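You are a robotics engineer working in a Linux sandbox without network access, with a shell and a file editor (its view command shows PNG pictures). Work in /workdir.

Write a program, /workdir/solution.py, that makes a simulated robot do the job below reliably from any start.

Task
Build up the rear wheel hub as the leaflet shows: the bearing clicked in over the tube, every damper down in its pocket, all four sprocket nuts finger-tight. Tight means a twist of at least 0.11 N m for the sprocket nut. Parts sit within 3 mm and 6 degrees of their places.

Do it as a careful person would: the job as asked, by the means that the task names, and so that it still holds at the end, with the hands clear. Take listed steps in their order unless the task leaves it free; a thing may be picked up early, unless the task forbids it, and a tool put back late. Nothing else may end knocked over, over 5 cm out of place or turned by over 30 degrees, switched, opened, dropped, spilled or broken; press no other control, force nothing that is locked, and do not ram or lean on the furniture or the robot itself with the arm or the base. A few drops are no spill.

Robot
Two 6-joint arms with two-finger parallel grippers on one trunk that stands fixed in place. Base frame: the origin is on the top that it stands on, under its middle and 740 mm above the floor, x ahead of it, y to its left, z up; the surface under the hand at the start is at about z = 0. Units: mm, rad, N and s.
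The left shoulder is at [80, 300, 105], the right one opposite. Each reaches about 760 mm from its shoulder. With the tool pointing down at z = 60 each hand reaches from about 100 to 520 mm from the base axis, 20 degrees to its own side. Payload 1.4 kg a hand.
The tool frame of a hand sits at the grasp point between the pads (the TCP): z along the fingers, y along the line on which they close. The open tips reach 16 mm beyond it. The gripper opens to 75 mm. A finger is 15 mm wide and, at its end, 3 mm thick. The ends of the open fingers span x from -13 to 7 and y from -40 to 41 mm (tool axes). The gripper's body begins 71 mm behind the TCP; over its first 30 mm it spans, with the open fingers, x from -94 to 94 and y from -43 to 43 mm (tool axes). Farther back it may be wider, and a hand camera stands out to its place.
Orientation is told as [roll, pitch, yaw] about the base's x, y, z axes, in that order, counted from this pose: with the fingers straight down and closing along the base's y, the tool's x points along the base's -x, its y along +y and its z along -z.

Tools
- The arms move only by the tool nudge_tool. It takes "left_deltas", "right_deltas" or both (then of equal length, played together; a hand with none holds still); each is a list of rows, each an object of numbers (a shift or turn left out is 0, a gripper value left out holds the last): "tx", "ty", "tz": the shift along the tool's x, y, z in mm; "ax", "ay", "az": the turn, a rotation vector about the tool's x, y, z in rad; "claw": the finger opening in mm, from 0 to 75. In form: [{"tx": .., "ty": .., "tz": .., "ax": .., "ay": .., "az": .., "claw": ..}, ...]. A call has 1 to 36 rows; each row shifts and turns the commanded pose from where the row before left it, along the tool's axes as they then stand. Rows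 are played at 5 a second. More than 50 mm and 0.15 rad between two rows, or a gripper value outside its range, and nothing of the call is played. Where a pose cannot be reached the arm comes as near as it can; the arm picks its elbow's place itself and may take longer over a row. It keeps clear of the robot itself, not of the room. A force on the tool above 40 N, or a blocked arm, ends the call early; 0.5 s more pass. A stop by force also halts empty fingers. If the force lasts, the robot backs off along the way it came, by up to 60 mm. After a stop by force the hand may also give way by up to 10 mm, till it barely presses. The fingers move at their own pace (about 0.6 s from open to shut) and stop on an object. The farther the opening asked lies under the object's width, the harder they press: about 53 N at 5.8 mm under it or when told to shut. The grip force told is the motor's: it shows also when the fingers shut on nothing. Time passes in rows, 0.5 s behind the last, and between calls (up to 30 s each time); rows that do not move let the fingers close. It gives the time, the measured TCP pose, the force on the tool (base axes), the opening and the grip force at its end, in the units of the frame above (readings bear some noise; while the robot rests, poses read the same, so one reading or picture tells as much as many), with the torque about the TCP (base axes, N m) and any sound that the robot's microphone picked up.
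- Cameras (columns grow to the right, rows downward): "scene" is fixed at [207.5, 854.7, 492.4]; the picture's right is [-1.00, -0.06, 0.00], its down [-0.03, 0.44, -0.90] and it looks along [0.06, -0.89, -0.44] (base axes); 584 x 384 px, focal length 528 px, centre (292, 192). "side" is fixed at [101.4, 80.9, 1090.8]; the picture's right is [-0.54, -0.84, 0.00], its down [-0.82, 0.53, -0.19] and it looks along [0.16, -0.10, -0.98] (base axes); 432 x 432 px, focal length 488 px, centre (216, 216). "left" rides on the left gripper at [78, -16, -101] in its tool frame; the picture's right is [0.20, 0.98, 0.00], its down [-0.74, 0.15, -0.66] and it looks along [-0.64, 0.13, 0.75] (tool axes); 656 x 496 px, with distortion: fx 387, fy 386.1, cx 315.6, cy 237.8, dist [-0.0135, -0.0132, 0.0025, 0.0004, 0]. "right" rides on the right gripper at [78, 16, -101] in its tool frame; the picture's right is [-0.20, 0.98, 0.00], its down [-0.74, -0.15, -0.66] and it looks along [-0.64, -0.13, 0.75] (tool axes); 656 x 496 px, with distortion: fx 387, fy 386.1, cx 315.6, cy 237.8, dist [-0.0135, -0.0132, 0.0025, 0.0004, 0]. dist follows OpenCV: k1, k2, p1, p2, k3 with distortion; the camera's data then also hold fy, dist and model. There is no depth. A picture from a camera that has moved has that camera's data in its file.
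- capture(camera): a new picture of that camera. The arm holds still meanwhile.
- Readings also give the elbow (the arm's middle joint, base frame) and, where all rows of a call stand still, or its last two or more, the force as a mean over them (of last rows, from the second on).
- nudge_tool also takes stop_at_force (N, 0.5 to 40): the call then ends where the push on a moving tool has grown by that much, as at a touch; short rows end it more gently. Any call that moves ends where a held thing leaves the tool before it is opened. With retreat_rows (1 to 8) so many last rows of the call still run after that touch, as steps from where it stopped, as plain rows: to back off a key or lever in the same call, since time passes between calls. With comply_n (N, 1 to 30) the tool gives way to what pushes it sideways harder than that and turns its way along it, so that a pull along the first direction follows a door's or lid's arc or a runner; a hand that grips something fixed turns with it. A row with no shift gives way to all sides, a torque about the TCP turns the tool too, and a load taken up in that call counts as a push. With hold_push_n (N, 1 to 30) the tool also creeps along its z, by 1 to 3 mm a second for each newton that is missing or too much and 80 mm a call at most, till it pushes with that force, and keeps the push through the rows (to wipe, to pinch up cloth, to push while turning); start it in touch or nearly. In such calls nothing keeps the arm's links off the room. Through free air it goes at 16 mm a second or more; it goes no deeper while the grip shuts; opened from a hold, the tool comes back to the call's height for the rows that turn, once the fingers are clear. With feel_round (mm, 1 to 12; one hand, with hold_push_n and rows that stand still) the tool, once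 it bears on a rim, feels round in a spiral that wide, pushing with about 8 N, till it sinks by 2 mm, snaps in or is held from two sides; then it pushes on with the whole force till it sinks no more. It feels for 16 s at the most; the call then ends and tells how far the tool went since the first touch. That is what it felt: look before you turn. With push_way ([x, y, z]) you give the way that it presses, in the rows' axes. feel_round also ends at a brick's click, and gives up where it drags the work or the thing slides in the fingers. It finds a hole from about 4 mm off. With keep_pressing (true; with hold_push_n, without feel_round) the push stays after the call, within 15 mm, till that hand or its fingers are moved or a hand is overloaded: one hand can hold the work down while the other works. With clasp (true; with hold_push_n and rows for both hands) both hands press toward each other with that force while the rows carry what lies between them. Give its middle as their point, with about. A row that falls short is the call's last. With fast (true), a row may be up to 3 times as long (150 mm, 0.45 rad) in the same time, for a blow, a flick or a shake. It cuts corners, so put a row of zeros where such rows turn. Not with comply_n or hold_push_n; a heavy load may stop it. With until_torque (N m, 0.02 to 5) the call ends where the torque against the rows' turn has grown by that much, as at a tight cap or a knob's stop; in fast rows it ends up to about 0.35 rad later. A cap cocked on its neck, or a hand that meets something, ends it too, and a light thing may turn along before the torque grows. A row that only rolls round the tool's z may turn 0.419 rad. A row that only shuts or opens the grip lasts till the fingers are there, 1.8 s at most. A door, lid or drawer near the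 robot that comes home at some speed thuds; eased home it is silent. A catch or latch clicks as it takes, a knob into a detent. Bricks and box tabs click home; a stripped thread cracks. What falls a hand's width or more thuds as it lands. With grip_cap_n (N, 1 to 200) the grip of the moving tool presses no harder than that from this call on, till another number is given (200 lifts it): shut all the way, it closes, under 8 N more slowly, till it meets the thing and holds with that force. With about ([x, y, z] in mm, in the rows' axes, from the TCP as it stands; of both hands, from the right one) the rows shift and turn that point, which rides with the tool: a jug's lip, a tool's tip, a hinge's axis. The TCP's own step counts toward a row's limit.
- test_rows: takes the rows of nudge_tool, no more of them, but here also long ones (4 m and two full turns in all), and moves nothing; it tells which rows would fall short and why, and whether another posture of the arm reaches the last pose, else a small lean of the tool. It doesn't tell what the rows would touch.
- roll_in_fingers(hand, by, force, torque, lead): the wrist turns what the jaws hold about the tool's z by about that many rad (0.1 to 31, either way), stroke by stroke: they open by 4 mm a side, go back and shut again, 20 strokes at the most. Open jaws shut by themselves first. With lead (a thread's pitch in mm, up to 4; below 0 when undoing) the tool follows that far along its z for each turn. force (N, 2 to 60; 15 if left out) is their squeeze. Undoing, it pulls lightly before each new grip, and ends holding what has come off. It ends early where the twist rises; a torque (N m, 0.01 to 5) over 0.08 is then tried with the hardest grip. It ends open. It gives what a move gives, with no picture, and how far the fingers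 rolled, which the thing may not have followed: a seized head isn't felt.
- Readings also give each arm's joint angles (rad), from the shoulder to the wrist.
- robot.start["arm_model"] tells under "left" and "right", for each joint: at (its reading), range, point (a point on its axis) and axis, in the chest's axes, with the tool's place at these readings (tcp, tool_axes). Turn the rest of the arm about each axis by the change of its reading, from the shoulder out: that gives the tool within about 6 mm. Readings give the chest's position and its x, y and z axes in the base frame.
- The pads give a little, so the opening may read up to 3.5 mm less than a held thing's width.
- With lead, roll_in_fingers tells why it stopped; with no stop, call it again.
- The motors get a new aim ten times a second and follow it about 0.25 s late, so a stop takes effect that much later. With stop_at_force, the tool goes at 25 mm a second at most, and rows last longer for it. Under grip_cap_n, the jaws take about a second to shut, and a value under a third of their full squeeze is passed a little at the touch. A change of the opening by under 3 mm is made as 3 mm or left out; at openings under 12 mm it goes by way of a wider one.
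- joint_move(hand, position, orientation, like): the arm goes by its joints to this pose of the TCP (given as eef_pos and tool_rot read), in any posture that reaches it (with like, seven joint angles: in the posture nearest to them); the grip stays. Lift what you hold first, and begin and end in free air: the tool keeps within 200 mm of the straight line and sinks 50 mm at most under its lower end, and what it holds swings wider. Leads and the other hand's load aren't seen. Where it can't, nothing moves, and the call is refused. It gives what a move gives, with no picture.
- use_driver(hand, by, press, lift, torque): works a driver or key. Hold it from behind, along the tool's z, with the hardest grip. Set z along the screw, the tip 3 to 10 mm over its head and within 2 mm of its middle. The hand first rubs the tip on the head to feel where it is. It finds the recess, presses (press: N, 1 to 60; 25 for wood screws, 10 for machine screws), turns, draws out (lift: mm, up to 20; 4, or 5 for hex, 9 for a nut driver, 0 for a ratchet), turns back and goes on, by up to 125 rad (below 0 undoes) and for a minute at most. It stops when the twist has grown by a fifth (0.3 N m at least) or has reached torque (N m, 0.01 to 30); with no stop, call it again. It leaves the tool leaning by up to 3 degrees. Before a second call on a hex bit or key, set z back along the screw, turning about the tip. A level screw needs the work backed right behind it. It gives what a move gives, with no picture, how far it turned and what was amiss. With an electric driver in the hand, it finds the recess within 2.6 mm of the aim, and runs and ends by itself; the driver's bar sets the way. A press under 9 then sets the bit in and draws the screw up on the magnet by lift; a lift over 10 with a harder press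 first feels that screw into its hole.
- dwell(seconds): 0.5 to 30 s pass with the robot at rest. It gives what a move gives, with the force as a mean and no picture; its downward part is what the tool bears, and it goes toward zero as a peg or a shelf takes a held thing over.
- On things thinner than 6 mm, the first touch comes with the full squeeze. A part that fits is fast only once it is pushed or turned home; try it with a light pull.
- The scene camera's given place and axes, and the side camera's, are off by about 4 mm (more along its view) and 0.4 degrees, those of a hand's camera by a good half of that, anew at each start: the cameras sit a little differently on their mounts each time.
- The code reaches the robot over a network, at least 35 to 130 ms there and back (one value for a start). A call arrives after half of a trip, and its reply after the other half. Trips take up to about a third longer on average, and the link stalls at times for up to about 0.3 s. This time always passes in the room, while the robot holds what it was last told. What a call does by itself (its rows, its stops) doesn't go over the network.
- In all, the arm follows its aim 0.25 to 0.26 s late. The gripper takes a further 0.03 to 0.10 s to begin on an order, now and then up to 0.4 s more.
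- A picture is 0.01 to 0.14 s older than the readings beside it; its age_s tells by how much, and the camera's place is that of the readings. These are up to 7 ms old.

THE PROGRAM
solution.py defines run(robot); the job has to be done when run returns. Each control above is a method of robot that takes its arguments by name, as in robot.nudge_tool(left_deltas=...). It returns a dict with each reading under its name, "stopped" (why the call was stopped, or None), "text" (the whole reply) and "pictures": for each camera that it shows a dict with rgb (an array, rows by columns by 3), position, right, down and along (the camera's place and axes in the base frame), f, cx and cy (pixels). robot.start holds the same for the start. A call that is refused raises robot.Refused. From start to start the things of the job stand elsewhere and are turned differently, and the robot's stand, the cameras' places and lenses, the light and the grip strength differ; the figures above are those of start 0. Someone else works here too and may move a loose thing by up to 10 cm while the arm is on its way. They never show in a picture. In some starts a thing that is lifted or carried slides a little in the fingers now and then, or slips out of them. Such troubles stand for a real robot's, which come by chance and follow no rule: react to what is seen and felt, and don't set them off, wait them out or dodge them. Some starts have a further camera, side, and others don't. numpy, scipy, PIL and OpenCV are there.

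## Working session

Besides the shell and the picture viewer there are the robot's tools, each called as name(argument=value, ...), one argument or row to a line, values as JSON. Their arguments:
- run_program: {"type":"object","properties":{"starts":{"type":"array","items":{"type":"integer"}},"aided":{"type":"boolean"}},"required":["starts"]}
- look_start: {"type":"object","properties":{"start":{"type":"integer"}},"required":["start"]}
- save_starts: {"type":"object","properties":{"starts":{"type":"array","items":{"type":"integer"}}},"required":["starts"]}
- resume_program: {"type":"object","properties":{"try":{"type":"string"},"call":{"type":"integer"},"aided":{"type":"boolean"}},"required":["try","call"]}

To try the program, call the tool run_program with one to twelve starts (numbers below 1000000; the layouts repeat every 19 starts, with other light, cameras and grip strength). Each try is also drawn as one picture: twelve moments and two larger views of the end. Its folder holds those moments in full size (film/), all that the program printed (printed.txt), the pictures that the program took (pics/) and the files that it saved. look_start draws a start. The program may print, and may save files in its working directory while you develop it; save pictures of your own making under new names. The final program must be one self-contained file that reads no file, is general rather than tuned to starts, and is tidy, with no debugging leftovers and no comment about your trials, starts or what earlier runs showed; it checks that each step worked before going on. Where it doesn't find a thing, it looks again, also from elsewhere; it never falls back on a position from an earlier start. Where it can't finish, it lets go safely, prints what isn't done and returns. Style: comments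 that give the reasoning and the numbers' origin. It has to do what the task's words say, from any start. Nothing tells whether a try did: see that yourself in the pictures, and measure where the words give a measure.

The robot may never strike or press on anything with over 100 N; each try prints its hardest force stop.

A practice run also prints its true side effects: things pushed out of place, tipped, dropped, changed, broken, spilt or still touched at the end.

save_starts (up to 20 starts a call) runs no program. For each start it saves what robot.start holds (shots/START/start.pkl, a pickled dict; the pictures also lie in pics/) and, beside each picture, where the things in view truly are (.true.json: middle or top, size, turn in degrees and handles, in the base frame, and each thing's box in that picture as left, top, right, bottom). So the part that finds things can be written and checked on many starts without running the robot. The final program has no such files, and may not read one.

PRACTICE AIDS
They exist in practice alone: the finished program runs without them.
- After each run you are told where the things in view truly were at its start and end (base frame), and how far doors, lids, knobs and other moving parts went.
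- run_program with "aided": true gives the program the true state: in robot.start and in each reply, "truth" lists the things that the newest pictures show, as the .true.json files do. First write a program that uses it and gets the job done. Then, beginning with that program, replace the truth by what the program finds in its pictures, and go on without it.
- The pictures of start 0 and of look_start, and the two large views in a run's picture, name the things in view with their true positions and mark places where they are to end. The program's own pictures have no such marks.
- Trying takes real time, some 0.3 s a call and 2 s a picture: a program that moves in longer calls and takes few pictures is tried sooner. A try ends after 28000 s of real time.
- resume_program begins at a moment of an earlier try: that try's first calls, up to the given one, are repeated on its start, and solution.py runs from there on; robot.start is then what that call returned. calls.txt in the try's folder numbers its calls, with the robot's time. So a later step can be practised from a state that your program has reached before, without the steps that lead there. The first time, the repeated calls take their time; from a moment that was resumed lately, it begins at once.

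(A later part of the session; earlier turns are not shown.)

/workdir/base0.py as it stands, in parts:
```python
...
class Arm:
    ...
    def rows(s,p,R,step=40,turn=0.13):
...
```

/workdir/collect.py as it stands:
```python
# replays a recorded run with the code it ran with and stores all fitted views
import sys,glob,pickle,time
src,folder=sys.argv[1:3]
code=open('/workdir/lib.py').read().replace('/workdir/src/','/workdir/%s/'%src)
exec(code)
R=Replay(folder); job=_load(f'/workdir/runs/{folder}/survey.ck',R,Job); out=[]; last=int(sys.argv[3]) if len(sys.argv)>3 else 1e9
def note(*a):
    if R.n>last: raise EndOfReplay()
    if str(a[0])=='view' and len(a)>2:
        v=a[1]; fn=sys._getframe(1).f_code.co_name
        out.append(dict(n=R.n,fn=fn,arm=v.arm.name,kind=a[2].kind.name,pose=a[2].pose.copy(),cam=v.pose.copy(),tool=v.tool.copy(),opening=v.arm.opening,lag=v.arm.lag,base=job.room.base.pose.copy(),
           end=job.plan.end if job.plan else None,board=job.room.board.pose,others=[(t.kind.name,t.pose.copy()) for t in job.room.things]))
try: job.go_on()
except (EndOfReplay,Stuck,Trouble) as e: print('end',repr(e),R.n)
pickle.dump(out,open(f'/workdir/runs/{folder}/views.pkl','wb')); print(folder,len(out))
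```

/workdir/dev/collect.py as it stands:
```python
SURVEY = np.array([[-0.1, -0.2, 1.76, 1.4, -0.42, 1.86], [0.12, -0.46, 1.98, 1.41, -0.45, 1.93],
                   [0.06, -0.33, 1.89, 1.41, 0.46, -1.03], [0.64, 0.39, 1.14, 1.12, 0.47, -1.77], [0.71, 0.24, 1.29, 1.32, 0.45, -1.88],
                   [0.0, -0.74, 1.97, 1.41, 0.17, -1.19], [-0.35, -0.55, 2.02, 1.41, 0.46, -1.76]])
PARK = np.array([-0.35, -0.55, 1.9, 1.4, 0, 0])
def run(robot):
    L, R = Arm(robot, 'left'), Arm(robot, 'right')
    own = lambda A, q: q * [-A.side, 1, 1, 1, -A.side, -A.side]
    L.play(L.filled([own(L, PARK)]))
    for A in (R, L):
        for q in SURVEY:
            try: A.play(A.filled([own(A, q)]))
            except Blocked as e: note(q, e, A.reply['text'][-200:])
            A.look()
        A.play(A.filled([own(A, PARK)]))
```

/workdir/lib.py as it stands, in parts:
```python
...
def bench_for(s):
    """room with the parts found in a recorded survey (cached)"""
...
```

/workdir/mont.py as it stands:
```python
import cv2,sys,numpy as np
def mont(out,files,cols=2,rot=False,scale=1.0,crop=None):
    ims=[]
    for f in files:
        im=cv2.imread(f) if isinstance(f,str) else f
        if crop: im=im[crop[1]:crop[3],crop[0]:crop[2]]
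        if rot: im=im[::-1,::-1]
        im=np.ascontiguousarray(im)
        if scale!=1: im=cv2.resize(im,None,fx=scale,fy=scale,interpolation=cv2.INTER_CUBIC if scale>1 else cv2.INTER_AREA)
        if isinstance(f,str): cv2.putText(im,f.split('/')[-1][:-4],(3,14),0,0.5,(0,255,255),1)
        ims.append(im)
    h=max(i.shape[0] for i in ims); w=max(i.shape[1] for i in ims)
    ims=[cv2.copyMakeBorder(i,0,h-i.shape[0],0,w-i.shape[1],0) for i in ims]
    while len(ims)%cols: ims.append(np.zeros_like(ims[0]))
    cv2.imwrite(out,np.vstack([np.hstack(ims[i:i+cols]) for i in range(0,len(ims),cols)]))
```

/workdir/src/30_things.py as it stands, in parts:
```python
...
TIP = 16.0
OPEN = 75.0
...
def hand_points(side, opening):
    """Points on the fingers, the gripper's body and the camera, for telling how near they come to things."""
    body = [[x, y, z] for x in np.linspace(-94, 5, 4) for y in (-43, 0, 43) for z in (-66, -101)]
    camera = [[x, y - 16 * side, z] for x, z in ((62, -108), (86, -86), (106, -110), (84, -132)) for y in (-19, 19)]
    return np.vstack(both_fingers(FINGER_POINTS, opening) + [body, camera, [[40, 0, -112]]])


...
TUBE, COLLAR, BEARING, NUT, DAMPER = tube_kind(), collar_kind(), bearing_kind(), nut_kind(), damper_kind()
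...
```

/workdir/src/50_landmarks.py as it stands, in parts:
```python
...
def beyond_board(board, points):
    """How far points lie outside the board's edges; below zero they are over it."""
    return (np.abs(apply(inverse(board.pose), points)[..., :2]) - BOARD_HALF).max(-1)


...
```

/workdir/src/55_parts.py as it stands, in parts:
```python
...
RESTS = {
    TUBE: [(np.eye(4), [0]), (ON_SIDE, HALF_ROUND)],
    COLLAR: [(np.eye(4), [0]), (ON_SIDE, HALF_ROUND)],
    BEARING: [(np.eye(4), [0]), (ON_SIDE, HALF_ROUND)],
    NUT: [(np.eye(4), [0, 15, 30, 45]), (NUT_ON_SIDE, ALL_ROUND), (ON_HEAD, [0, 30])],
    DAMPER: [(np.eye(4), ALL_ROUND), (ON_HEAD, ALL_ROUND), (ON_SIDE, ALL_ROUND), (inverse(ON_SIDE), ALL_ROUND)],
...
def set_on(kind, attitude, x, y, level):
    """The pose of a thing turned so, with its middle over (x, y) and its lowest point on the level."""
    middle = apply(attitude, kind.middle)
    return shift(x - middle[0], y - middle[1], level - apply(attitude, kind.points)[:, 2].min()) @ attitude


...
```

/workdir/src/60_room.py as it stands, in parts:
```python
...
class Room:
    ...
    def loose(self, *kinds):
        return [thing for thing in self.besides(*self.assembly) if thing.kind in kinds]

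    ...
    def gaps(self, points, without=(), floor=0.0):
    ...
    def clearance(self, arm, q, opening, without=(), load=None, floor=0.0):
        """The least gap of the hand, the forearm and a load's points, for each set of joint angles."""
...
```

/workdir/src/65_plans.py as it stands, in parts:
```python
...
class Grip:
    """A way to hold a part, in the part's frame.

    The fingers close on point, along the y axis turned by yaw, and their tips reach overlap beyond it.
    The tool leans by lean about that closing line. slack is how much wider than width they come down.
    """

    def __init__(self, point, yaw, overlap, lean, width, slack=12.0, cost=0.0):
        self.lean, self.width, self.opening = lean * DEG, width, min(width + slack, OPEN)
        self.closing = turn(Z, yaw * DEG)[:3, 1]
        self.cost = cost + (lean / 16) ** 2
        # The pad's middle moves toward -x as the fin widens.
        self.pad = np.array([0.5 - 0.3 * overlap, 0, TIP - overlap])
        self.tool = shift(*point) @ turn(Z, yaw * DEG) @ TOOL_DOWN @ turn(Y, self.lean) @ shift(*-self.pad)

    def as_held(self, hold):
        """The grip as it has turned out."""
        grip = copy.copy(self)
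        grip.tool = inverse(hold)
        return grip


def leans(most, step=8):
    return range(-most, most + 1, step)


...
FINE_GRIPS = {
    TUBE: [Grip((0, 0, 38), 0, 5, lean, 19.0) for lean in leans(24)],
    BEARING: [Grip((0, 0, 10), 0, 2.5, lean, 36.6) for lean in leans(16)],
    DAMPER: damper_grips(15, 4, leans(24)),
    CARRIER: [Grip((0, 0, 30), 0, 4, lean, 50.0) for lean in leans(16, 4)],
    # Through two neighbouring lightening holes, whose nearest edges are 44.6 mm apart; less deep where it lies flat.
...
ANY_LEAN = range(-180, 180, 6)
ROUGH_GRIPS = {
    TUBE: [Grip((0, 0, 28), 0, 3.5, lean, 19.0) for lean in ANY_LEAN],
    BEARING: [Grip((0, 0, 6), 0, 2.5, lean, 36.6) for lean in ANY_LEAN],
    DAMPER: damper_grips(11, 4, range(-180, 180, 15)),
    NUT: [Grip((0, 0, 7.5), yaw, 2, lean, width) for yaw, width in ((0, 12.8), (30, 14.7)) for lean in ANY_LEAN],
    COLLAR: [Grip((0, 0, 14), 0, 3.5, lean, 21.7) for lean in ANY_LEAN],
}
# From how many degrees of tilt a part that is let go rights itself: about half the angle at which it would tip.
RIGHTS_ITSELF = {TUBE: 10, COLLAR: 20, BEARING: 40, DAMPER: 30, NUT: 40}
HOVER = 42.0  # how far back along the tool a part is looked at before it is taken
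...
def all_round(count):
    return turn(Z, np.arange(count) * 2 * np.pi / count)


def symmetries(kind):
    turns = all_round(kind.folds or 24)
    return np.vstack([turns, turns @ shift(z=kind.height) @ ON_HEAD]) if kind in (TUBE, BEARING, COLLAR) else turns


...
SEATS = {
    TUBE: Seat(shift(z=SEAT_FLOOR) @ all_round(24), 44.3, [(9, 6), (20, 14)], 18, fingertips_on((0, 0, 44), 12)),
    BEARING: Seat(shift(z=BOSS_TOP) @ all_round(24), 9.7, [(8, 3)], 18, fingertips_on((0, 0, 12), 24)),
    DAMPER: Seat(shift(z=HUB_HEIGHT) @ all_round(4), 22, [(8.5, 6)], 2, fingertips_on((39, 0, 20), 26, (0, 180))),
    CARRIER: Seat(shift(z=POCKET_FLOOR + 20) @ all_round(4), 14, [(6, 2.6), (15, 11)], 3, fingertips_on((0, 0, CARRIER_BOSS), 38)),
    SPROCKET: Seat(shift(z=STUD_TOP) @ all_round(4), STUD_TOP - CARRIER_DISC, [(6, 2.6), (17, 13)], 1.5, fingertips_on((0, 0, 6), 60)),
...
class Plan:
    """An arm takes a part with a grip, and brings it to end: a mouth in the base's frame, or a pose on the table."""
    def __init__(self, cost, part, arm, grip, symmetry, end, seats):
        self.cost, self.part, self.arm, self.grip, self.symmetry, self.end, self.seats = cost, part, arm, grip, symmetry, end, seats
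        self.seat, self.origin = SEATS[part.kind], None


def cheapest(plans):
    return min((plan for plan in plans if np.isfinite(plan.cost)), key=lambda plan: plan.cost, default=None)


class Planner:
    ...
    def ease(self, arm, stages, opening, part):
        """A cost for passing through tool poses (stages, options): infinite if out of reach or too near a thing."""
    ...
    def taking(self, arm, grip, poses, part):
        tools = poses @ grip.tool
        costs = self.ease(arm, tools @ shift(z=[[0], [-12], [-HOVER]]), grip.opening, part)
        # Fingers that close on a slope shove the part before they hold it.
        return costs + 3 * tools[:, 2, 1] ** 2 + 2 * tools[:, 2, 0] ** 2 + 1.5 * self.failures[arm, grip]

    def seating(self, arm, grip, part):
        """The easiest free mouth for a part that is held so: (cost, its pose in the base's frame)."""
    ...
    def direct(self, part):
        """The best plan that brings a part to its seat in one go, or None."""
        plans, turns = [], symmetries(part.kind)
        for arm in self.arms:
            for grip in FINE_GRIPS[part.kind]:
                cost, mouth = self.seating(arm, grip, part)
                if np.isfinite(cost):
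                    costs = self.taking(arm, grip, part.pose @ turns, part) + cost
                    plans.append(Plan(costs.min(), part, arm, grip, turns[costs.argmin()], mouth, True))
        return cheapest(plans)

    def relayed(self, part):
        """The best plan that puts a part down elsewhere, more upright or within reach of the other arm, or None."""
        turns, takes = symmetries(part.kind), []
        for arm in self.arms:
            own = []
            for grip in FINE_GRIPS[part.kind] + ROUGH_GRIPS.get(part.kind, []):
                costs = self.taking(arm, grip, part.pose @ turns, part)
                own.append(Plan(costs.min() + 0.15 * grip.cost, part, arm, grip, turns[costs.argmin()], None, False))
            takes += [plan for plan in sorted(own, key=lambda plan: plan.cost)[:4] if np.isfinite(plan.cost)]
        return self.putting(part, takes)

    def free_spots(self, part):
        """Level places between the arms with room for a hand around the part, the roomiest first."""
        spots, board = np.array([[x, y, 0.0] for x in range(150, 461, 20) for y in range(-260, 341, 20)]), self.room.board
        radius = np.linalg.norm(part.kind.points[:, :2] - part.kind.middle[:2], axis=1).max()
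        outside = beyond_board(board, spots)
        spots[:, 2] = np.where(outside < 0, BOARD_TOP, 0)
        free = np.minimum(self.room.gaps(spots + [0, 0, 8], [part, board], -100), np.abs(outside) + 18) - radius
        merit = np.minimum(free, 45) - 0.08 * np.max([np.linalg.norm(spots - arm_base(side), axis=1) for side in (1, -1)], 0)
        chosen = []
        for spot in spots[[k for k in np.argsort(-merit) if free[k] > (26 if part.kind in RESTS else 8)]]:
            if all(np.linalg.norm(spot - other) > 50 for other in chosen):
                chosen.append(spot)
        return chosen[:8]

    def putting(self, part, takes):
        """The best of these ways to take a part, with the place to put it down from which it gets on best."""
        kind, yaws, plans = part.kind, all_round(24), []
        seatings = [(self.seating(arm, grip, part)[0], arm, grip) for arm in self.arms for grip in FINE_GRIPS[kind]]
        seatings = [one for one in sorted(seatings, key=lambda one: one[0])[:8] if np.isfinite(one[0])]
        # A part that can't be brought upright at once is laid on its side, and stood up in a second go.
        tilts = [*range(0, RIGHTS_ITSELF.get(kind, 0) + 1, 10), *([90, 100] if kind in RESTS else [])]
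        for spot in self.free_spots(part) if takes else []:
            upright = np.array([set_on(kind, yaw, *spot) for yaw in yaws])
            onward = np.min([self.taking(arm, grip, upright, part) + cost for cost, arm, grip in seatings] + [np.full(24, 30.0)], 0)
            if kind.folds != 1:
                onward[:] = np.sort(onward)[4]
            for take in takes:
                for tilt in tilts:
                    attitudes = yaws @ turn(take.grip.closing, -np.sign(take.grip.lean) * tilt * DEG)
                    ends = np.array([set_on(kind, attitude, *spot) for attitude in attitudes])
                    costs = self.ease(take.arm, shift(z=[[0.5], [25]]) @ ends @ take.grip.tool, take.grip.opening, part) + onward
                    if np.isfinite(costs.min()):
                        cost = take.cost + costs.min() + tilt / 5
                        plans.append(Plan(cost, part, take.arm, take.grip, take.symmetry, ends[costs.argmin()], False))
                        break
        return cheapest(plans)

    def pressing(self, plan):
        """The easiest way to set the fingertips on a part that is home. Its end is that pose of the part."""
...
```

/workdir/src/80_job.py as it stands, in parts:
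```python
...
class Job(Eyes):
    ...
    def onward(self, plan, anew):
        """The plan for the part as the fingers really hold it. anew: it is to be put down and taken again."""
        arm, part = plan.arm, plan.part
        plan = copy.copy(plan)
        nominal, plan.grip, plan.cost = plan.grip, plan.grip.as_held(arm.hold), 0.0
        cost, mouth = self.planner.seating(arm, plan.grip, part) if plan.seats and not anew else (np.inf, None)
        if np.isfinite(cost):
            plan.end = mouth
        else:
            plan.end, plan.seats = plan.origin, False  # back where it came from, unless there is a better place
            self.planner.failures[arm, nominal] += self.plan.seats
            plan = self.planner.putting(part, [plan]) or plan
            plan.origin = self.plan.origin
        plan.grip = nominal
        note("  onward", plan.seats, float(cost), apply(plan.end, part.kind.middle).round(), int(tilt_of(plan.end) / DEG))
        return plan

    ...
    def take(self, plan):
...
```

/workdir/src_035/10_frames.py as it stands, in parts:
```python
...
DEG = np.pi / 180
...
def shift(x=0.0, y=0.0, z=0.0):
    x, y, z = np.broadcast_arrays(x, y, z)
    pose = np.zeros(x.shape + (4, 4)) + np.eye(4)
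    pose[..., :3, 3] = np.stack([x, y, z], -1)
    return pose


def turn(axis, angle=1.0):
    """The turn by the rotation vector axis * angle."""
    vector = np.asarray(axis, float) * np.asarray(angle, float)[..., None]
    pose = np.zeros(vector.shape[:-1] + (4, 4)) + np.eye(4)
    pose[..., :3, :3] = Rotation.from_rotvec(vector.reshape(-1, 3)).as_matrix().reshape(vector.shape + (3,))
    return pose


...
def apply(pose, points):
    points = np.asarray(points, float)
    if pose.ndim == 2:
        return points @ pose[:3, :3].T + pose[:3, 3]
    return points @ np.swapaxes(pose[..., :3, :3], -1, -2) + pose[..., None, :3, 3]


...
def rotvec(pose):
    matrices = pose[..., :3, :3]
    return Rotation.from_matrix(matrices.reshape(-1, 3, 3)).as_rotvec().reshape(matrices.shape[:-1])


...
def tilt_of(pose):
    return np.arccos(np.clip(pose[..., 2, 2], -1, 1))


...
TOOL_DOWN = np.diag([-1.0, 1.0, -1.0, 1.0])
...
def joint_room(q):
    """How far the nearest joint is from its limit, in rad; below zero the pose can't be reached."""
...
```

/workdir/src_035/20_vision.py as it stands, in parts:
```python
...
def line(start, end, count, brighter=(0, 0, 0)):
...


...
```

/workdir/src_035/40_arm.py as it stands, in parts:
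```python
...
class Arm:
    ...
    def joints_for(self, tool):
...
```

```bash
cd /workdir; cat > t21.py <<'EOF'
from lib import *
import sys
def note(*a): pass
arms,room,L,parts=bench_for(sys.argv[1]); P=Planner(room,arms)
for part in parts:
    if tilt_of(part.pose)>1 and part.kind is NUT:
        print(part.middle,part.pose[:3,2],'beyond',beyond_board(room.board,part.middle))
        turns=symmetries(NUT); rows=[]
        for arm in arms:
            for g in ROUGH_GRIPS[NUT]:
                tools=part.pose@turns@g.tool; q=arm.joints_for(tools@shift(z=[[0],[-12],[-HOVER]])); jr=joint_room(q).min(0); gaps=room.clearance(arm,q,g.opening,[part])
                for k in range(6):
                    if tools[k,2,2]<-.34 and jr[k]>.04 and abs(tools[k,2,1])<.2:
                        pts=hand_points(arm.side,g.opening); w=apply(tools[k],pts); gg=room.gaps(w,[part])-0.04*(TIP-pts[:,2]); i=gg.argmin()
                        rows.append((gaps[:,k].min(),arm.name,round(g.lean/DEG),jr[k].round(2),gaps[:,k].round(1),'toolz',tools[k,:3,2],'toolx',tools[k,:3,0],'pt',pts[i],w[i],gg[i].round(1)))
        for r in sorted(rows,key=lambda r:-r[0])[:5]: print(*r[1:])
EOF
python3 t21.py 25; python3 t21.py 29; python3 - <<'EOF'
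import json,glob
for s in (6,10,4,5,25,29):
    for f in glob.glob(f'/workdir/shots/{s}/*scene*.true.json')+glob.glob(f'/workdir/shots/{s}/pics/*scene*.true.json'):
        d=json.load(open(f)); d=d if isinstance(d,list) else d.get('things',d)
        for t in d:
            if 'nut' in t['name'] or 'board' in t['name']: print(s,{k:v for k,v in t.items() if k not in('box',)})
EOF
```

```text
[505.03 -27.9    7.2 ] [ 0.96 -0.23 -0.18] beyond 15.802857739905562
right -120 0.34 [-1.6  3.7 23.1] toolz [ 0.33 -0.08 -0.94] toolx [-0.91  0.22 -0.34] pt [ 106.   35. -110.] [376.21  39.07  87.46] -1.6
right -126 0.53 [-5.7 -5.2  9. ] toolz [ 0.42 -0.1  -0.9 ] toolx [-0.87  0.21 -0.44] pt [ 106.   -3. -110.] [359.92   3.88  72.22] -5.7
left -126 0.35 [-5.9 -4.1  9.1] toolz [ 0.42 -0.1  -0.9 ] toolx [-0.87  0.21 -0.44] pt [ 106.    3. -110.] [361.32   9.72  72.22] -5.9
left -132 0.64 [-10.8  -3.3  -6. ] toolz [ 0.51 -0.12 -0.85] toolx [-0.83  0.2  -0.53] pt [ 106.    3. -110.] [355.48  11.1   56.22] -10.8
right -132 0.69 [-10.9  -9.5  -3.6] toolz [ 0.51 -0.12 -0.85] toolx [-0.83  0.2  -0.53] pt [ 106.   35. -110.] [362.94  42.21  56.18] -10.9
[ 201.44 -210.78    6.61] [-0.85  0.5  -0.18] beyond 9.636364574761956
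right 54 0.07 [-2.4  5.6 26.3] toolz [ 0.62 -0.37 -0.69] toolx [-0.6   0.35 -0.72] pt [-6.   16.05 16.  ] [ 213.4  -199.19    9.29] -2.4
right -60 0.43 [-2.5  3.3 10.5] toolz [ 0.56 -0.33 -0.76] toolx [ 0.66 -0.39  0.65] pt [  7.   -16.05  16.  ] [ 214.42 -199.79    9.47] -2.5
left 60 0.86 [-2.6  5.9  4.4] toolz [ 0.56 -0.33 -0.76] toolx [-0.66  0.39 -0.65] pt [-6.   16.05 16.  ] [ 213.63 -199.33    8.69] -2.6
right 60 0.26 [-2.6  5.9 26. ] toolz [ 0.56 -0.33 -0.76] toolx [-0.66  0.39 -0.65] pt [-6.   16.05 16.  ] [ 213.63 -199.33    8.69] -2.6
left 66 0.7 [-2.8  6.  20.7] toolz [ 0.48 -0.28 -0.83] toolx [-0.71  0.42 -0.56] pt [-6.   16.05 16.  ] [ 213.81 -199.43    8.08] -2.8
[500.58 206.88   8.45] [ 0.98  0.03 -0.17] beyond 21.762348005352806
left -114 0.54 [ 4.6 12.  33.3] toolz [ 0.24  0.   -0.97] toolx [-0.97 -0.03 -0.24] pt [ 7.   16.05 16.  ] [494.8  222.76   4.56] 4.6
left -108 0.34 [ 1.4  9.7 30.6] toolz [ 0.14  0.   -0.99] toolx [-0.99 -0.03 -0.14] pt [-92.29 -40.78 -60.  ] [583.81 168.65  94.42] 1.4
left -120 0.72 [-0.4  9.2 24.2] toolz [ 0.34  0.01 -0.94] toolx [-0.94 -0.03 -0.34] pt [ 106.  -35. -110.] [360.64 168.1   88.65] -0.4
left -126 0.9 [-3.1 -5.  10.1] toolz [ 0.44  0.01 -0.9 ] toolx [-0.9  -0.03 -0.44] pt [ 86. -35. -86.] [381.5  168.62  60.54] -3.1
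left -132 1.07 [-9.8 -8.3 -0.4] toolz [ 0.53  0.01 -0.85] toolx [-0.85 -0.03 -0.53] pt [ 106.    3. -110.] [345.98 205.63  57.27] -9.8
6 {'name': 'sprocket nut', 'centre': [499.0, -14.0, 8.0], 'size': [17.0, 16.0, 13.0], 'yaw': -12.0, 'tilt': 101, 'foot_top_z': [-2.0, 17.0]}
6 {'name': 'sprocket nut', 'centre': [428.0, 172.0, 19.0], 'size': [17.0, 16.0, 13.0], 'yaw': -175.0, 'tilt': 0, 'foot_top_z': [12.0, 25.0]}
6 {'name': 'sprocket nut', 'centre': [169.0, 20.0, 7.0], 'size': [17.0, 16.0, 13.0], 'yaw': -124.0, 'tilt': 0, 'foot_top_z': [0.0, 13.0]}
6 {'name': 'sprocket nut', 'centre': [504.0, -184.0, 7.0], 'size': [17.0, 16.0, 13.0], 'yaw': -61.0, 'tilt': 0, 'foot_top_z': [0.0, 13.0]}
6 {'name': 'hub parts board', 'centre': [350.0, 60.0, 13.0], 'size': [740.0, 270.0, 26.0], 'yaw': -90.0, 'tilt': 0, 'foot_top_z': [0.0, 26.0]}
10 {'name': 'sprocket nut', 'centre': [506.0, 208.0, 8.0], 'size': [17.0, 16.0, 13.0], 'yaw': -3.0, 'tilt': 101, 'foot_top_z': [-2.0, 17.0]}
10 {'name': 'sprocket nut', 'centre': [378.0, 27.0, 19.0], 'size': [17.0, 16.0, 13.0], 'yaw': -14.0, 'tilt': 0, 'foot_top_z': [12.0, 25.0]}
10 {'name': 'sprocket nut', 'centre': [140.0, 76.0, 7.0], 'size': [17.0, 16.0, 13.0], 'yaw': -170.0, 'tilt': 0, 'foot_top_z': [0.0, 13.0]}
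10 {'name': 'sprocket nut', 'centre': [204.0, -209.0, 8.0], 'size': [17.0, 16.0, 13.0], 'yaw': 75.0, 'tilt': 97, 'foot_top_z': [-5.0, 20.0]}
10 {'name': 'hub parts board', 'centre': [350.0, 160.0, 13.0], 'size': [740.0, 270.0, 26.0], 'yaw': -90.0, 'tilt': 0, 'foot_top_z': [0.0, 26.0]}
4 {'name': 'sprocket nut', 'centre': [197.0, -205.0, 7.0], 'size': [17.0, 16.0, 13.0], 'yaw': 68.0, 'tilt': 0, 'foot_top_z': [0.0, 13.0]}
4 {'name': 'sprocket nut', 'centre': [286.0, -386.0, 19.0], 'size': [17.0, 16.0, 13.0], 'yaw': 149.0, 'tilt': 0, 'foot_top_z': [12.0, 25.0]}
4 {'name': 'hub parts board', 'centre': [350.0, -90.0, 13.0], 'size': [740.0, 270.0, 26.0], 'yaw': -90.0, 'tilt': 0, 'foot_top_z': [0.0, 26.0]}
5 {'name': 'sprocket nut', 'centre': [293.0, -93.0, 19.0], 'size': [17.0, 16.0, 13.0], 'yaw': 42.0, 'tilt': 0, 'foot_top_z': [12.0, 25.0]}
5 {'name': 'sprocket nut', 'centre': [460.0, 50.0, 19.0], 'size': [17.0, 16.0, 13.0], 'yaw': -12.0, 'tilt': 0, 'foot_top_z': [12.0, 25.0]}
5 {'name': 'sprocket nut', 'centre': [153.0, 16.0, 7.0], 'size': [17.0, 16.0, 13.0], 'yaw': -100.0, 'tilt': 0, 'foot_top_z': [0.0, 13.0]}
5 {'name': 'sprocket nut', 'centre': [484.0, -334.0, 19.0], 'size': [17.0, 16.0, 13.0], 'yaw': -142.0, 'tilt': 0, 'foot_top_z': [12.0, 25.0]}
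5 {'name': 'hub parts board', 'centre': [350.0, 10.0, 13.0], 'size': [740.0, 270.0, 26.0], 'yaw': -90.0, 'tilt': 0, 'foot_top_z': [0.0, 26.0]}
```

```bash
cd /workdir; python3 - <<'EOF'
p='src/65_plans.py'; s=open(p).read()
def rep(a,b):
    global s
    assert s.count(a)==1,(a,s.count(a)); s=s.replace(a,b)
rep('''    The tool leans by lean about that closing line. slack is how much wider than width they come down.
    """

    def __init__(self, point, yaw, overlap, lean, width, slack=12.0, cost=0.0):
        self.lean, self.width, self.opening = lean * DEG, width, min(width + slack, OPEN)
        self.closing = turn(Z, yaw * DEG)[:3, 1]
''','''    The tool leans by lean about that closing line. slack is how much wider than width they come down.
    endwise: the fingers close along the z axis instead, on the ends of a part that lies on its side.
    """

    def __init__(self, point, yaw, overlap, lean, width, slack=12.0, cost=0.0, endwise=0):
        self.lean, self.width, self.opening = lean * DEG, width, min(width + slack, OPEN)
        facing = turn(Z, yaw * DEG) @ turn(X, endwise * 90 * DEG)
        self.closing = facing[:3, 1]
''')
rep("self.tool = shift(*point) @ turn(Z, yaw * DEG) @ TOOL_DOWN","self.tool = shift(*point) @ facing @ TOOL_DOWN")
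rep('''    NUT: [Grip((0, 0, 7.5), yaw, 2, lean, width) for yaw, width in ((0, 12.8), (30, 14.7)) for lean in ANY_LEAN],
''','''    # Close by the board's edge, a nut is taken by its very top and with less slack.
    NUT: [Grip((0, 0, height), yaw, 2, lean, width, slack, cost) for yaw, width in ((0, 12.8), (30, 14.7))
          for height, slack, cost in ((7.5, 12, 0), (11, 6, 10)) for lean in ANY_LEAN]
         + [Grip((0, 0, 6.4), 0, 2, lean, 12.8, 7, 20, way) for way in (1, -1) for lean in leans(24, 12)],
''')
old=s[s.index("            for take in takes:\n"):s.index("        return cheapest(plans)\n\n    def pressing")]
new='''            for take in takes:
                ways = [(tilt, turn(take.grip.closing, -np.sign(take.grip.lean) * tilt * DEG)) for tilt in tilts]
                if take.grip.closing[2] ** 2 > 0.5:
                    ways = [(100, turn(rotvec(take.origin)))]
                for tilt, attitude in ways:
                    ends = yaws @ set_on(kind, attitude, 0, 0, 0)
                    ends[:, :3, 3] += spot
                    costs = self.ease(take.arm, shift(z=[[0.5], [25]]) @ ends @ take.grip.tool, take.grip.opening, part) + onward
                    if np.isfinite(costs.min()):
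                        plans.append(take.ending(take.cost + costs.min() + tilt / 5, ends[costs.argmin()], False))
                        break
'''
s=s.replace(old,new)
rep('''        self.seat, self.origin = SEATS[part.kind], None
''','''        self.seat, self.origin = SEATS[part.kind], part.pose @ symmetry

    def ending(self, cost, end, seats):
        plan = copy.copy(self)
        plan.cost, plan.end, plan.seats = cost, end, seats
        return plan
''')
open(p,'w').write(s)
p='src/80_job.py'; s=open(p).read()
i=s.index("        arm, part = plan.arm, plan.part\n        plan = copy.copy(plan)"); j=s.index('        note("  onward"')
s=s[:i]+'''        arm, part, grip = plan.arm, plan.part, plan.grip
        held = plan.ending(0.0, plan.origin, False)  # back where it came from, unless there is a better place
        held.grip = grip.as_held(arm.hold)
        cost, mouth = self.planner.seating(arm, held.grip, part) if plan.seats and not anew else (np.inf, None)
        if np.isfinite(cost):
            plan = held.ending(cost, mouth, True)
        else:
            self.planner.failures[arm, grip] += plan.seats
            plan = self.planner.putting(part, [held]) or held
        plan.grip = grip
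'''+s[j:]
open(p,'w').write(s)
EOF
(timeout 560 python3 t6.py 25 > /tmp/a25.txt &  timeout 560 python3 t6.py 29 > /tmp/a29.txt; wait); cat /tmp/a25.txt /tmp/a29.txt
```

```text
== 25 6 [321.  51.  14.]
   tube [ 176. -121.   22.] 0 l lean -8 cost 2.2 pick-tilt 8   press l 0 2.1 1s
   bearing [ 224. -170.   19.] 0 r lean -8 cost 3.0 pick-tilt 8   press r 0 1.9 0s
   damper [ 303. -110.   24.] 0 r lean 0 cost 2.4 pick-tilt 0   press r -4 2.1 3s
   damper [429. -98.  23.] 0 r lean -8 cost 2.4 pick-tilt 8   press r -4 2.4 2s
   damper [ 411. -302.   23.] 0 r lean -16 cost 3.2 pick-tilt 16   press l -8 4.5 1s
   damper [ 412. -214.   22.] 0 r lean -16 cost 5.3 pick-tilt 15   press l 0 2.6 0s
   carrier [290. 212.  33.] 0 l lean -8 cost 2.0 pick-tilt 8   press l -8 3.3 0s
   sprocket [405. 321.  29.] 0 l lean -8 cost 2.9 pick-tilt 8   press l -4 3.1 0s
   nut [173.  15.   7.] 0 l lean -4 cost 3.6 pick-tilt 3 1s
   nut [ 504. -198.    7.] 0 r lean -4 cost 3.9 pick-tilt 4 1s
   nut [437. 161.  18.] 0 l lean -12 cost 6.1 pick-tilt 12 0s
   nut [505. -28.   7.] 100 - | relay - 1s
   collar [ 195. -262.   12.] 0 r lean 8 cost 3.0 pick-tilt 7   press l 4 4.1 0s
== 29 10 [309. 157.  14.]
   tube [177.  31.  21.] 0 l lean 0 cost 1.6 pick-tilt 0   press l 0 1.8 0s
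   bearing [194. -45.  13.] 20 l lean 0 cost 2.5 pick-tilt 20   press l 0 1.1 0s
   damper [305. -57.  24.] 0 l lean 0 cost 2.2 pick-tilt 0   press l 0 1.1 2s
   damper [ 279. -226.   19.] 15 r lean -24 cost 5.0 pick-tilt 9   press l 0 2.2 2s
   damper [ 401. -235.   10.] 0 r lean -24 cost 5.4 pick-tilt 24   press l 0 2.0 1s
   damper [492. 105.  18.] 18 - | relay l lean -24 cost 4.6 pick-tilt 5 -> [290. -20.  22.] tilt 0 | then l lean 0 cost 2.1 pick-tilt 0   press l 0 1.2 2s
   carrier [273. 317.  33.] 0 l lean -4 cost 1.4 pick-tilt 4   press l 0 0.9 0s
   sprocket [385. 430.  29.] 0 l lean -4 cost 2.5 pick-tilt 4   press l 0 1.4 0s
   nut [134.  73.   6.] 0 l lean 0 cost 2.4 pick-tilt 0 1s
   nut [373.  24.  17.] 0 l lean 0 cost 2.8 pick-tilt 0 0s
   nut [ 201. -211.    7.] 100 - | relay r lean -66 cost 14.5 pick-tilt 34 -> [250.   0.  20.] tilt 9 | then l lean 0 cost 2.5 pick-tilt 0 5s
   nut [501. 207.   8.] 100 - | relay l lean -108 cost 30.2 pick-tilt 7 -> [150.  60.   8.] tilt 90 | then - | relay r lean 48 cost 9.3 pick-tilt 42 -> [250.   0.  20.] tilt 9 | then l lean 0 cost 2.6 pick-tilt 0 7s
   collar [ 253. -142.   26.] 0 l lean -16 cost 2.7 pick-tilt 16   press l 0 1.2 0s
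```

```bash
cd /workdir; cat > t21.py <<'EOF'
from lib import *
import sys
def note(*a): pass
arms,room,L,parts=bench_for(sys.argv[1]); P=Planner(room,arms)
for part in parts:
    if tilt_of(part.pose)>1 and part.kind is NUT:
        print(part.middle,part.pose[:3,2],'beyond',beyond_board(room.board,part.middle))
        turns=symmetries(NUT); rows=[]
        for arm in arms:
            for g in ROUGH_GRIPS[NUT][-10:]:
                tools=part.pose@turns@g.tool; q=arm.joints_for(tools@shift(z=[[0],[-12],[-HOVER]])); jr=joint_room(q).min(0); gaps=room.clearance(arm,q,g.opening,[part])
                for k in range(6):
                    if tools[k,2,2]<-.34:
                        pts=hand_points(arm.side,g.opening); w=apply(tools[k],pts); gg=room.gaps(w,[part])-0.04*(TIP-pts[:,2]); i=gg.argmin()
                        rows.append((min(gaps[:,k].min(),30*jr[k]),arm.name,round(g.lean/DEG),jr[k].round(2),q[0,k],gaps[:,k].round(1),'toolz',tools[k,:3,2],'toolx',tools[k,:3,0],'pt',pts[i],w[i],gg[i].round(1)))
        for r in sorted(rows,key=lambda r:-r[0])[:8]: print(*r[1:])
EOF
python3 t21.py 25
```

```text
[505.03 -27.9    7.2 ] [ 0.96 -0.23 -0.18] beyond 15.802857739905562
right 24 0.51 [0.42 0.88 1.04 0.89 0.62 0.78] [-0.7  1.9 24.1] toolz [-0.   0.6 -0.8] toolx [-0.29 -0.76 -0.58] pt [  7.  -12.6  16. ] [515.03 -35.01  -0.7 ] -0.7
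right 24 -0.15 [ 0.36  0.81  1.24  0.95  0.49 -2.21] [-0.7  4.1 27.1] toolz [-0.06  0.43 -0.9 ] toolx [0.28 0.87 0.4 ] pt [-13.07 -13.79   7.  ] [488.59 -39.07  10.74] -0.7
right 12 -0.16 [ 0.41  0.95  0.91  1.26  0.32 -2.22] [ 1.2  5.8 30.8] toolz [-0.12  0.24 -0.96] toolx [0.26 0.94 0.2 ] pt [ -9.04 -13.    12.  ] [490.46 -33.83   9.59] 1.2
right -24 -0.17 [ 0.31  0.74  1.48  0.66  0.66 -2.23] [-3.1  1.4 15.8] toolz [-0.   0.6 -0.8] toolx [0.29 0.76 0.58] pt [-52.36 -32.22 -47.  ] [459.15 -97.22  31.29] -3.1
right -24 -0.18 [0.48 1.15 0.47 1.33 0.46 0.8 ] [ 0.4  3.6 24.7] toolz [-0.06  0.43 -0.9 ] toolx [-0.28 -0.87 -0.4 ] pt [  7.  -12.6  16. ] [514.96 -36.13   0.36] 0.4
left 12 -0.18 [-0.41  1.32  0.24  1.57 -0.83 -1.28] [-6.1 -5.8  6.4] toolz [-0.29 -0.7  -0.66] toolx [ 0.03  0.68 -0.73] pt [ 106.    3. -110.] [546.64 129.89  10.55] -7.2
right 12 0.73 [0.37 0.75 1.36 0.55 0.78 0.72] [-6.4  1.4  7.8] toolz [ 0.06  0.75 -0.66] toolx [-0.28 -0.62 -0.73] pt [ 86.  -3. -86.] [ 477.64 -157.      9.72] -6.4
left 24 -0.24 [-0.39  1.34  0.24  1.7  -0.43  1.75] [-6.2 -3.9 16.3] toolz [-0.25 -0.36 -0.9 ] toolx [-0.14 -0.9   0.4 ] pt [-94. -43. -66.] [579.74  75.89  33.87] -19.2
```

```bash
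cd /workdir; python3 - <<'EOF'
p='src/65_plans.py'; s=open(p).read()
def rep(a,b):
    global s
    assert s.count(a)==1,(a,s.count(a)); s=s.replace(a,b)
rep("[Grip((0, 0, 6.4), 0, 2, lean, 12.8, 7, 20, way) for way in (1, -1) for lean in leans(24, 12)]","[Grip((0, 0, 6.4), 0, -0.5, lean, 12.8, 7, 20, way) for way in (1, -1) for lean in leans(30, 6)]")
open(p,'w').write(s)
EOF
(timeout 560 python3 t6.py 25 23 24 26 27 > /tmp/a25.txt &  timeout 560 python3 t6.py 31 34 35 37 > /tmp/a29.txt; wait); cat /tmp/a25.txt /tmp/a29.txt | grep -v "pick-tilt [0-9]*   press [lr] [-0-9]* [0-4]\.. [0-9]s$\|^   nut[^|]*$" ; grep -h "relay\|no " /tmp/a25.txt /tmp/a29.txt
```

```text
== 25 6 [321.  51.  14.]
   nut [505. -28.   7.] 100 - | relay r lean -30 cost 34.1 pick-tilt 31 -> [150.  -0.   7.] tilt 100 | then - | relay r lean 0 cost 31.7 pick-tilt 10 -> [150. -60.   7.] tilt 100 | then - | relay r lean 0 cost 31.6 pick-tilt 10 -> [150. -60.   7.] tilt 100 | then - 11s
== 23 4 [317. -88.  14.]
  no nut
== 24 5 [311.   7.  14.]
   nut [288. -96.  18.] 0 - | relay r lean 12 cost 5.7 pick-tilt 12 -> [ 150. -120.    6.] tilt 0 | then r lean -4 cost 3.2 pick-tilt 3 8s
   nut [ 479. -339.   19.] 179 - | relay r lean -150 cost 43.4 pick-tilt 30 -> [150.  60.   8.] tilt 100 | then - | relay l lean 60 cost 15.8 pick-tilt 40 -> [ 250. -120.   21.] tilt 20 | then r lean -12 cost 5.7 pick-tilt 12 7s
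== 26 7 [309.   9.  14.]
== 27 8 [267. -40.  14.]
== 31 12 [314.  69.  14.]
   nut [197.  36.   6.] 0 - | relay r lean 6 cost 4.7 pick-tilt 5 -> [150.   0.   6.] tilt 0 | then l lean 0 cost 2.5 pick-tilt 0 5s
== 34 15 [302. -38.  14.]
  no damper
== 35 16 [265. -43.  14.]
== 37 18 [327.  55.  14.]
  no damper
   nut [505. -28.   7.] 100 - | relay r lean -30 cost 34.1 pick-tilt 31 -> [150.  -0.   7.] tilt 100 | then - | relay r lean 0 cost 31.7 pick-tilt 10 -> [150. -60.   7.] tilt 100 | then - | relay r lean 0 cost 31.6 pick-tilt 10 -> [150. -60.   7.] tilt 100 | then - 11s
   tube [180. -44.   8.] 89 - | relay l lean 78 cost 26.0 pick-tilt 12 -> [150. -60.  10.] tilt 89 | then - | relay l lean 48 cost 7.2 pick-tilt 42 -> [250. 200.  34.] tilt 0 | then l lean -16 cost 2.6 pick-tilt 15   press r 0 3.0 9s
  no nut
   damper [ 489. -192.   19.] 34 - | relay r lean -45 cost 6.0 pick-tilt 10 -> [ 350. -200.   22.] tilt 0 | then r lean -8 cost 2.5 pick-tilt 8   press r -8 3.6 2s
   nut [288. -96.  18.] 0 - | relay r lean 12 cost 5.7 pick-tilt 12 -> [ 150. -120.    6.] tilt 0 | then r lean -4 cost 3.2 pick-tilt 3 8s
   nut [ 479. -339.   19.] 179 - | relay r lean -150 cost 43.4 pick-tilt 30 -> [150.  60.   8.] tilt 100 | then - | relay l lean 60 cost 15.8 pick-tilt 40 -> [ 250. -120.   21.] tilt 20 | then r lean -12 cost 5.7 pick-tilt 12 7s
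   tube [ 176. -160.   10.] 89 - | relay r lean -54 cost 6.0 pick-tilt 36 -> [ 250. -100.   34.] tilt 0 | then r lean -8 cost 1.8 pick-tilt 8   press r 0 2.0 4s
   nut [197.  36.   6.] 0 - | relay r lean 6 cost 4.7 pick-tilt 5 -> [150.   0.   6.] tilt 0 | then l lean 0 cost 2.5 pick-tilt 0 5s
  no damper
   tube [ 126. -107.    9.] 89 - | relay r lean 54 cost 7.6 pick-tilt 36 -> [ 210. -160.   34.] tilt 0 | then r lean -8 cost 1.8 pick-tilt 8   press r 0 1.9 4s
  no damper
   collar [ 196. -235.   11.] 90 - | relay r lean -60 cost 9.3 pick-tilt 30 -> [150.  60.  14.] tilt 9 | then l lean -8 cost 2.3 pick-tilt 8   press l 4 2.5 4s
```

```bash
cd /workdir; python3 - <<'EOF'
p='src/65_plans.py'; s=open(p).read()
def rep(a,b):
    global s
    assert s.count(a)==1,(a,s.count(a)); s=s.replace(a,b)
rep('''for lean in ANY_LEAN]
         + [Grip((0, 0, 6.4), 0, -0.5, lean, 12.8, 7, 20, way) for way in (1, -1) for lean in leans(30, 6)],
''','''for lean in ANY_LEAN],
''')
rep('''# From how many degrees of tilt''','''# These only fetch a lying part out of a corner; they can't stand it up.
END_GRIPS = {kind: [Grip(kind.middle, 0, overlap, lean, kind.height, 7, 0, way) for way in (1, -1) for lean in leans(30, 6)]
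             for kind, overlap in ((NUT, -0.5), (COLLAR, 1.0), (TUBE, 1.0), (BEARING, 0.0))}
# From how many degrees of tilt''')
i=s.index("        turns, takes = symmetries(part.kind), []\n"); j=s.index("    def free_spots")
s=s[:i]+'''        turns = symmetries(part.kind)
        for grips in (FINE_GRIPS[part.kind] + ROUGH_GRIPS.get(part.kind, []), END_GRIPS.get(part.kind, [])):
            takes = []
            for arm in self.arms:
                own = []
                for grip in grips:
                    costs = self.taking(arm, grip, part.pose @ turns, part)
                    own.append(Plan(costs.min() + 0.15 * grip.cost, part, arm, grip, turns[costs.argmin()], None, False))
                takes += [plan for plan in sorted(own, key=lambda plan: plan.cost)[:4] if np.isfinite(plan.cost)]
            plan = self.putting(part, takes)
            if plan:
                return plan
        return None

'''+s[j:]
open(p,'w').write(s)
EOF
cat > t22.py <<'EOF'
from lib import *
import sys
def note(*a): pass
arms,room,L,parts=bench_for(sys.argv[1]); P=Planner(room,arms)
kind=globals()[sys.argv[2]]
part=room.loose(kind)[0]; spot=P.free_spots(part)[0]; print(spot)
for yaw in range(0,360,30):
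    part.pose=set_on(kind,turn(Z,yaw*DEG)@RESTS[kind][1][0],*spot); r=P.relayed(part)
    print(yaw, r and (r.arm.name,round(r.grip.lean/DEG),round(r.cost,1),int(tilt_of(r.end)/DEG),int(180-tilt_of(r.origin@r.grip.tool)/DEG)),flush=True)
EOF
(timeout 560 python3 t6.py 25 | grep relay &  timeout 560 python3 t22.py 25 NUT; wait)
```

```text
[150.   0.   0.]
0 ('right', 84, np.float64(45.0), 39, 15)
30 ('left', 84, np.float64(45.3), 39, 15)
60 ('left', 66, np.float64(41.6), 20, 34)
90 ('left', 60, np.float64(40.5), 20, 39)
120 ('left', 66, np.float64(41.6), 20, 34)
150 ('right', 84, np.float64(45.0), 39, 15)
180 ('right', -102, np.float64(56.2), 90, 1)
210 ('left', 78, np.float64(45.0), 39, 21)
   nut [505. -28.   7.] 100 - | relay r lean -30 cost 31.1 pick-tilt 31 -> [150.  -0.   7.] tilt 100 | then - | relay r lean 90 cost 32.2 pick-tilt 10 -> [150. -60.   8.] tilt 90 | then - | relay r lean 54 cost 14.3 pick-tilt 36 -> [ 270. -140.   20.] tilt 9 | then r lean -16 cost 7.0 pick-tilt 15 12s
240 ('right', 66, np.float64(40.5), 20, 34)
270 ('right', 60, np.float64(40.3), 20, 39)
300 ('right', 72, np.float64(41.8), 29, 27)
330 ('right', -72, np.float64(40.1), 20, 27)
```

```bash
cd /workdir; python3 - <<'EOF'
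p='src/65_plans.py'; s=open(p).read()
def rep(a,b):
    global s
    assert s.count(a)==1,(a,s.count(a)); s=s.replace(a,b)
rep("kind, yaws, plans = part.kind, all_round(24), []","kind, yaws, options = part.kind, all_round(24), []")
rep('''                        plans.append(take.ending(take.cost + costs.min() + tilt / 5, ends[costs.argmin()], False))
                        break
        return cheapest(plans)
''','''                        options.append((costs + take.cost + tilt / 5, ends, take))
                        break
        if not options:
            return None
        costs, ends, take = min(options, key=lambda option: option[0].min())
        extra = self.raising(part, ends) if tilt_of(ends[0]) > 60 * DEG else 0
        return take.ending(costs.min(), ends[(costs + extra).argmin()], False)

    def raising(self, part, poses):
        """For each of these poses on its side, the cost of taking a part so aslant that it can be stood up."""
        turned = (poses[:, None] @ symmetries(part.kind)).reshape(-1, 4, 4)
        grips = [grip for grip in ROUGH_GRIPS[part.kind] if 50 * DEG < abs(grip.lean) < 62 * DEG]
        costs = np.array([self.taking(arm, grip, turned, part) for arm in self.arms for grip in grips])
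        return np.minimum(costs.min(0).reshape(len(poses), -1).min(1), 30)
''')
open(p,'w').write(s)
EOF
(timeout 560 python3 t6.py 25 29 | grep relay &  timeout 560 python3 t6.py 23 24 | grep relay; wait); cat t5.py
```

```text
   nut [505. -28.   7.] 100 - | relay r lean -30 cost 31.1 pick-tilt 31 -> [150.   0.   7.] tilt 100 | then - | relay r lean 66 cost 16.9 pick-tilt 34 -> [ 270. -140.   21.] tilt 20 | then r lean -16 cost 7.0 pick-tilt 15 7s
   damper [492. 105.  18.] 18 - | relay l lean -24 cost 4.6 pick-tilt 5 -> [290. -20.  22.] tilt 0 | then l lean 0 cost 2.1 pick-tilt 0   press l 0 1.2 1s
   nut [ 201. -211.    7.] 100 - | relay r lean -66 cost 14.5 pick-tilt 34 -> [250.   0.  20.] tilt 9 | then l lean 0 cost 2.5 pick-tilt 0 3s
   nut [501. 207.   8.] 100 - | relay l lean -108 cost 30.2 pick-tilt 7 -> [150.  60.   8.] tilt 90 | then - | relay r lean 42 cost 7.8 pick-tilt 48 -> [250. -60.  18.] tilt 0 | then l lean 0 cost 2.7 pick-tilt 0 4s
   tube [180. -44.   8.] 89 - | relay l lean 78 cost 26.0 pick-tilt 12 -> [150. -60.  10.] tilt 89 | then - | relay l lean 48 cost 7.1 pick-tilt 42 -> [250. 200.  34.] tilt 0 | then l lean -16 cost 2.6 pick-tilt 15   press r 0 3.0 12s
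   damper [ 489. -192.   19.] 34 - | relay r lean -45 cost 6.0 pick-tilt 10 -> [ 350. -200.   22.] tilt 0 | then r lean -8 cost 2.5 pick-tilt 8   press r -8 3.6 2s
   nut [288. -96.  18.] 0 - | relay r lean 12 cost 5.7 pick-tilt 12 -> [ 150. -120.    6.] tilt 0 | then r lean -4 cost 3.2 pick-tilt 3 6s
   nut [ 479. -339.   19.] 179 - | relay r lean -150 cost 43.4 pick-tilt 30 -> [150.  60.   8.] tilt 100 | then - | relay l lean 54 cost 13.8 pick-tilt 46 -> [250. 120.  20.] tilt 9 | then r lean -12 cost 6.1 pick-tilt 12 5s
from lib import *
import sys
for s in sys.argv[1:]:
    arms,views,L,T,W=calibrated(s); board=L[BOARD]; t=time.time()
    known=[L[HUB],L[CARRIER],L[SPROCKET],find_leaflet(views,board),Thing(STAND,np.eye(4))]
    F=find_parts(views,board,L[HUB].pose,known,[TUBE,BEARING,COLLAR]+[DAMPER,NUT]*4)
    print('==',s,int(s)%19,len(F),round(time.time()-t),'s')
    for f in F:
        name,p,tr=min(T,key=lambda x:np.linalg.norm(x[1]-f.middle))
        print('  ',f.kind.name,f.middle.round(),'tilt',int(tilt_of(f.pose)/DEG),'| true',name,tr['tilt'],'err %.1f'%np.linalg.norm(p-f.middle),'views',len(f.views),'s %d c %.2f'%(f.score,f.contrast),'' if name==f.kind.name and np.linalg.norm(p-f.middle)<4 else 'BAD')
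```

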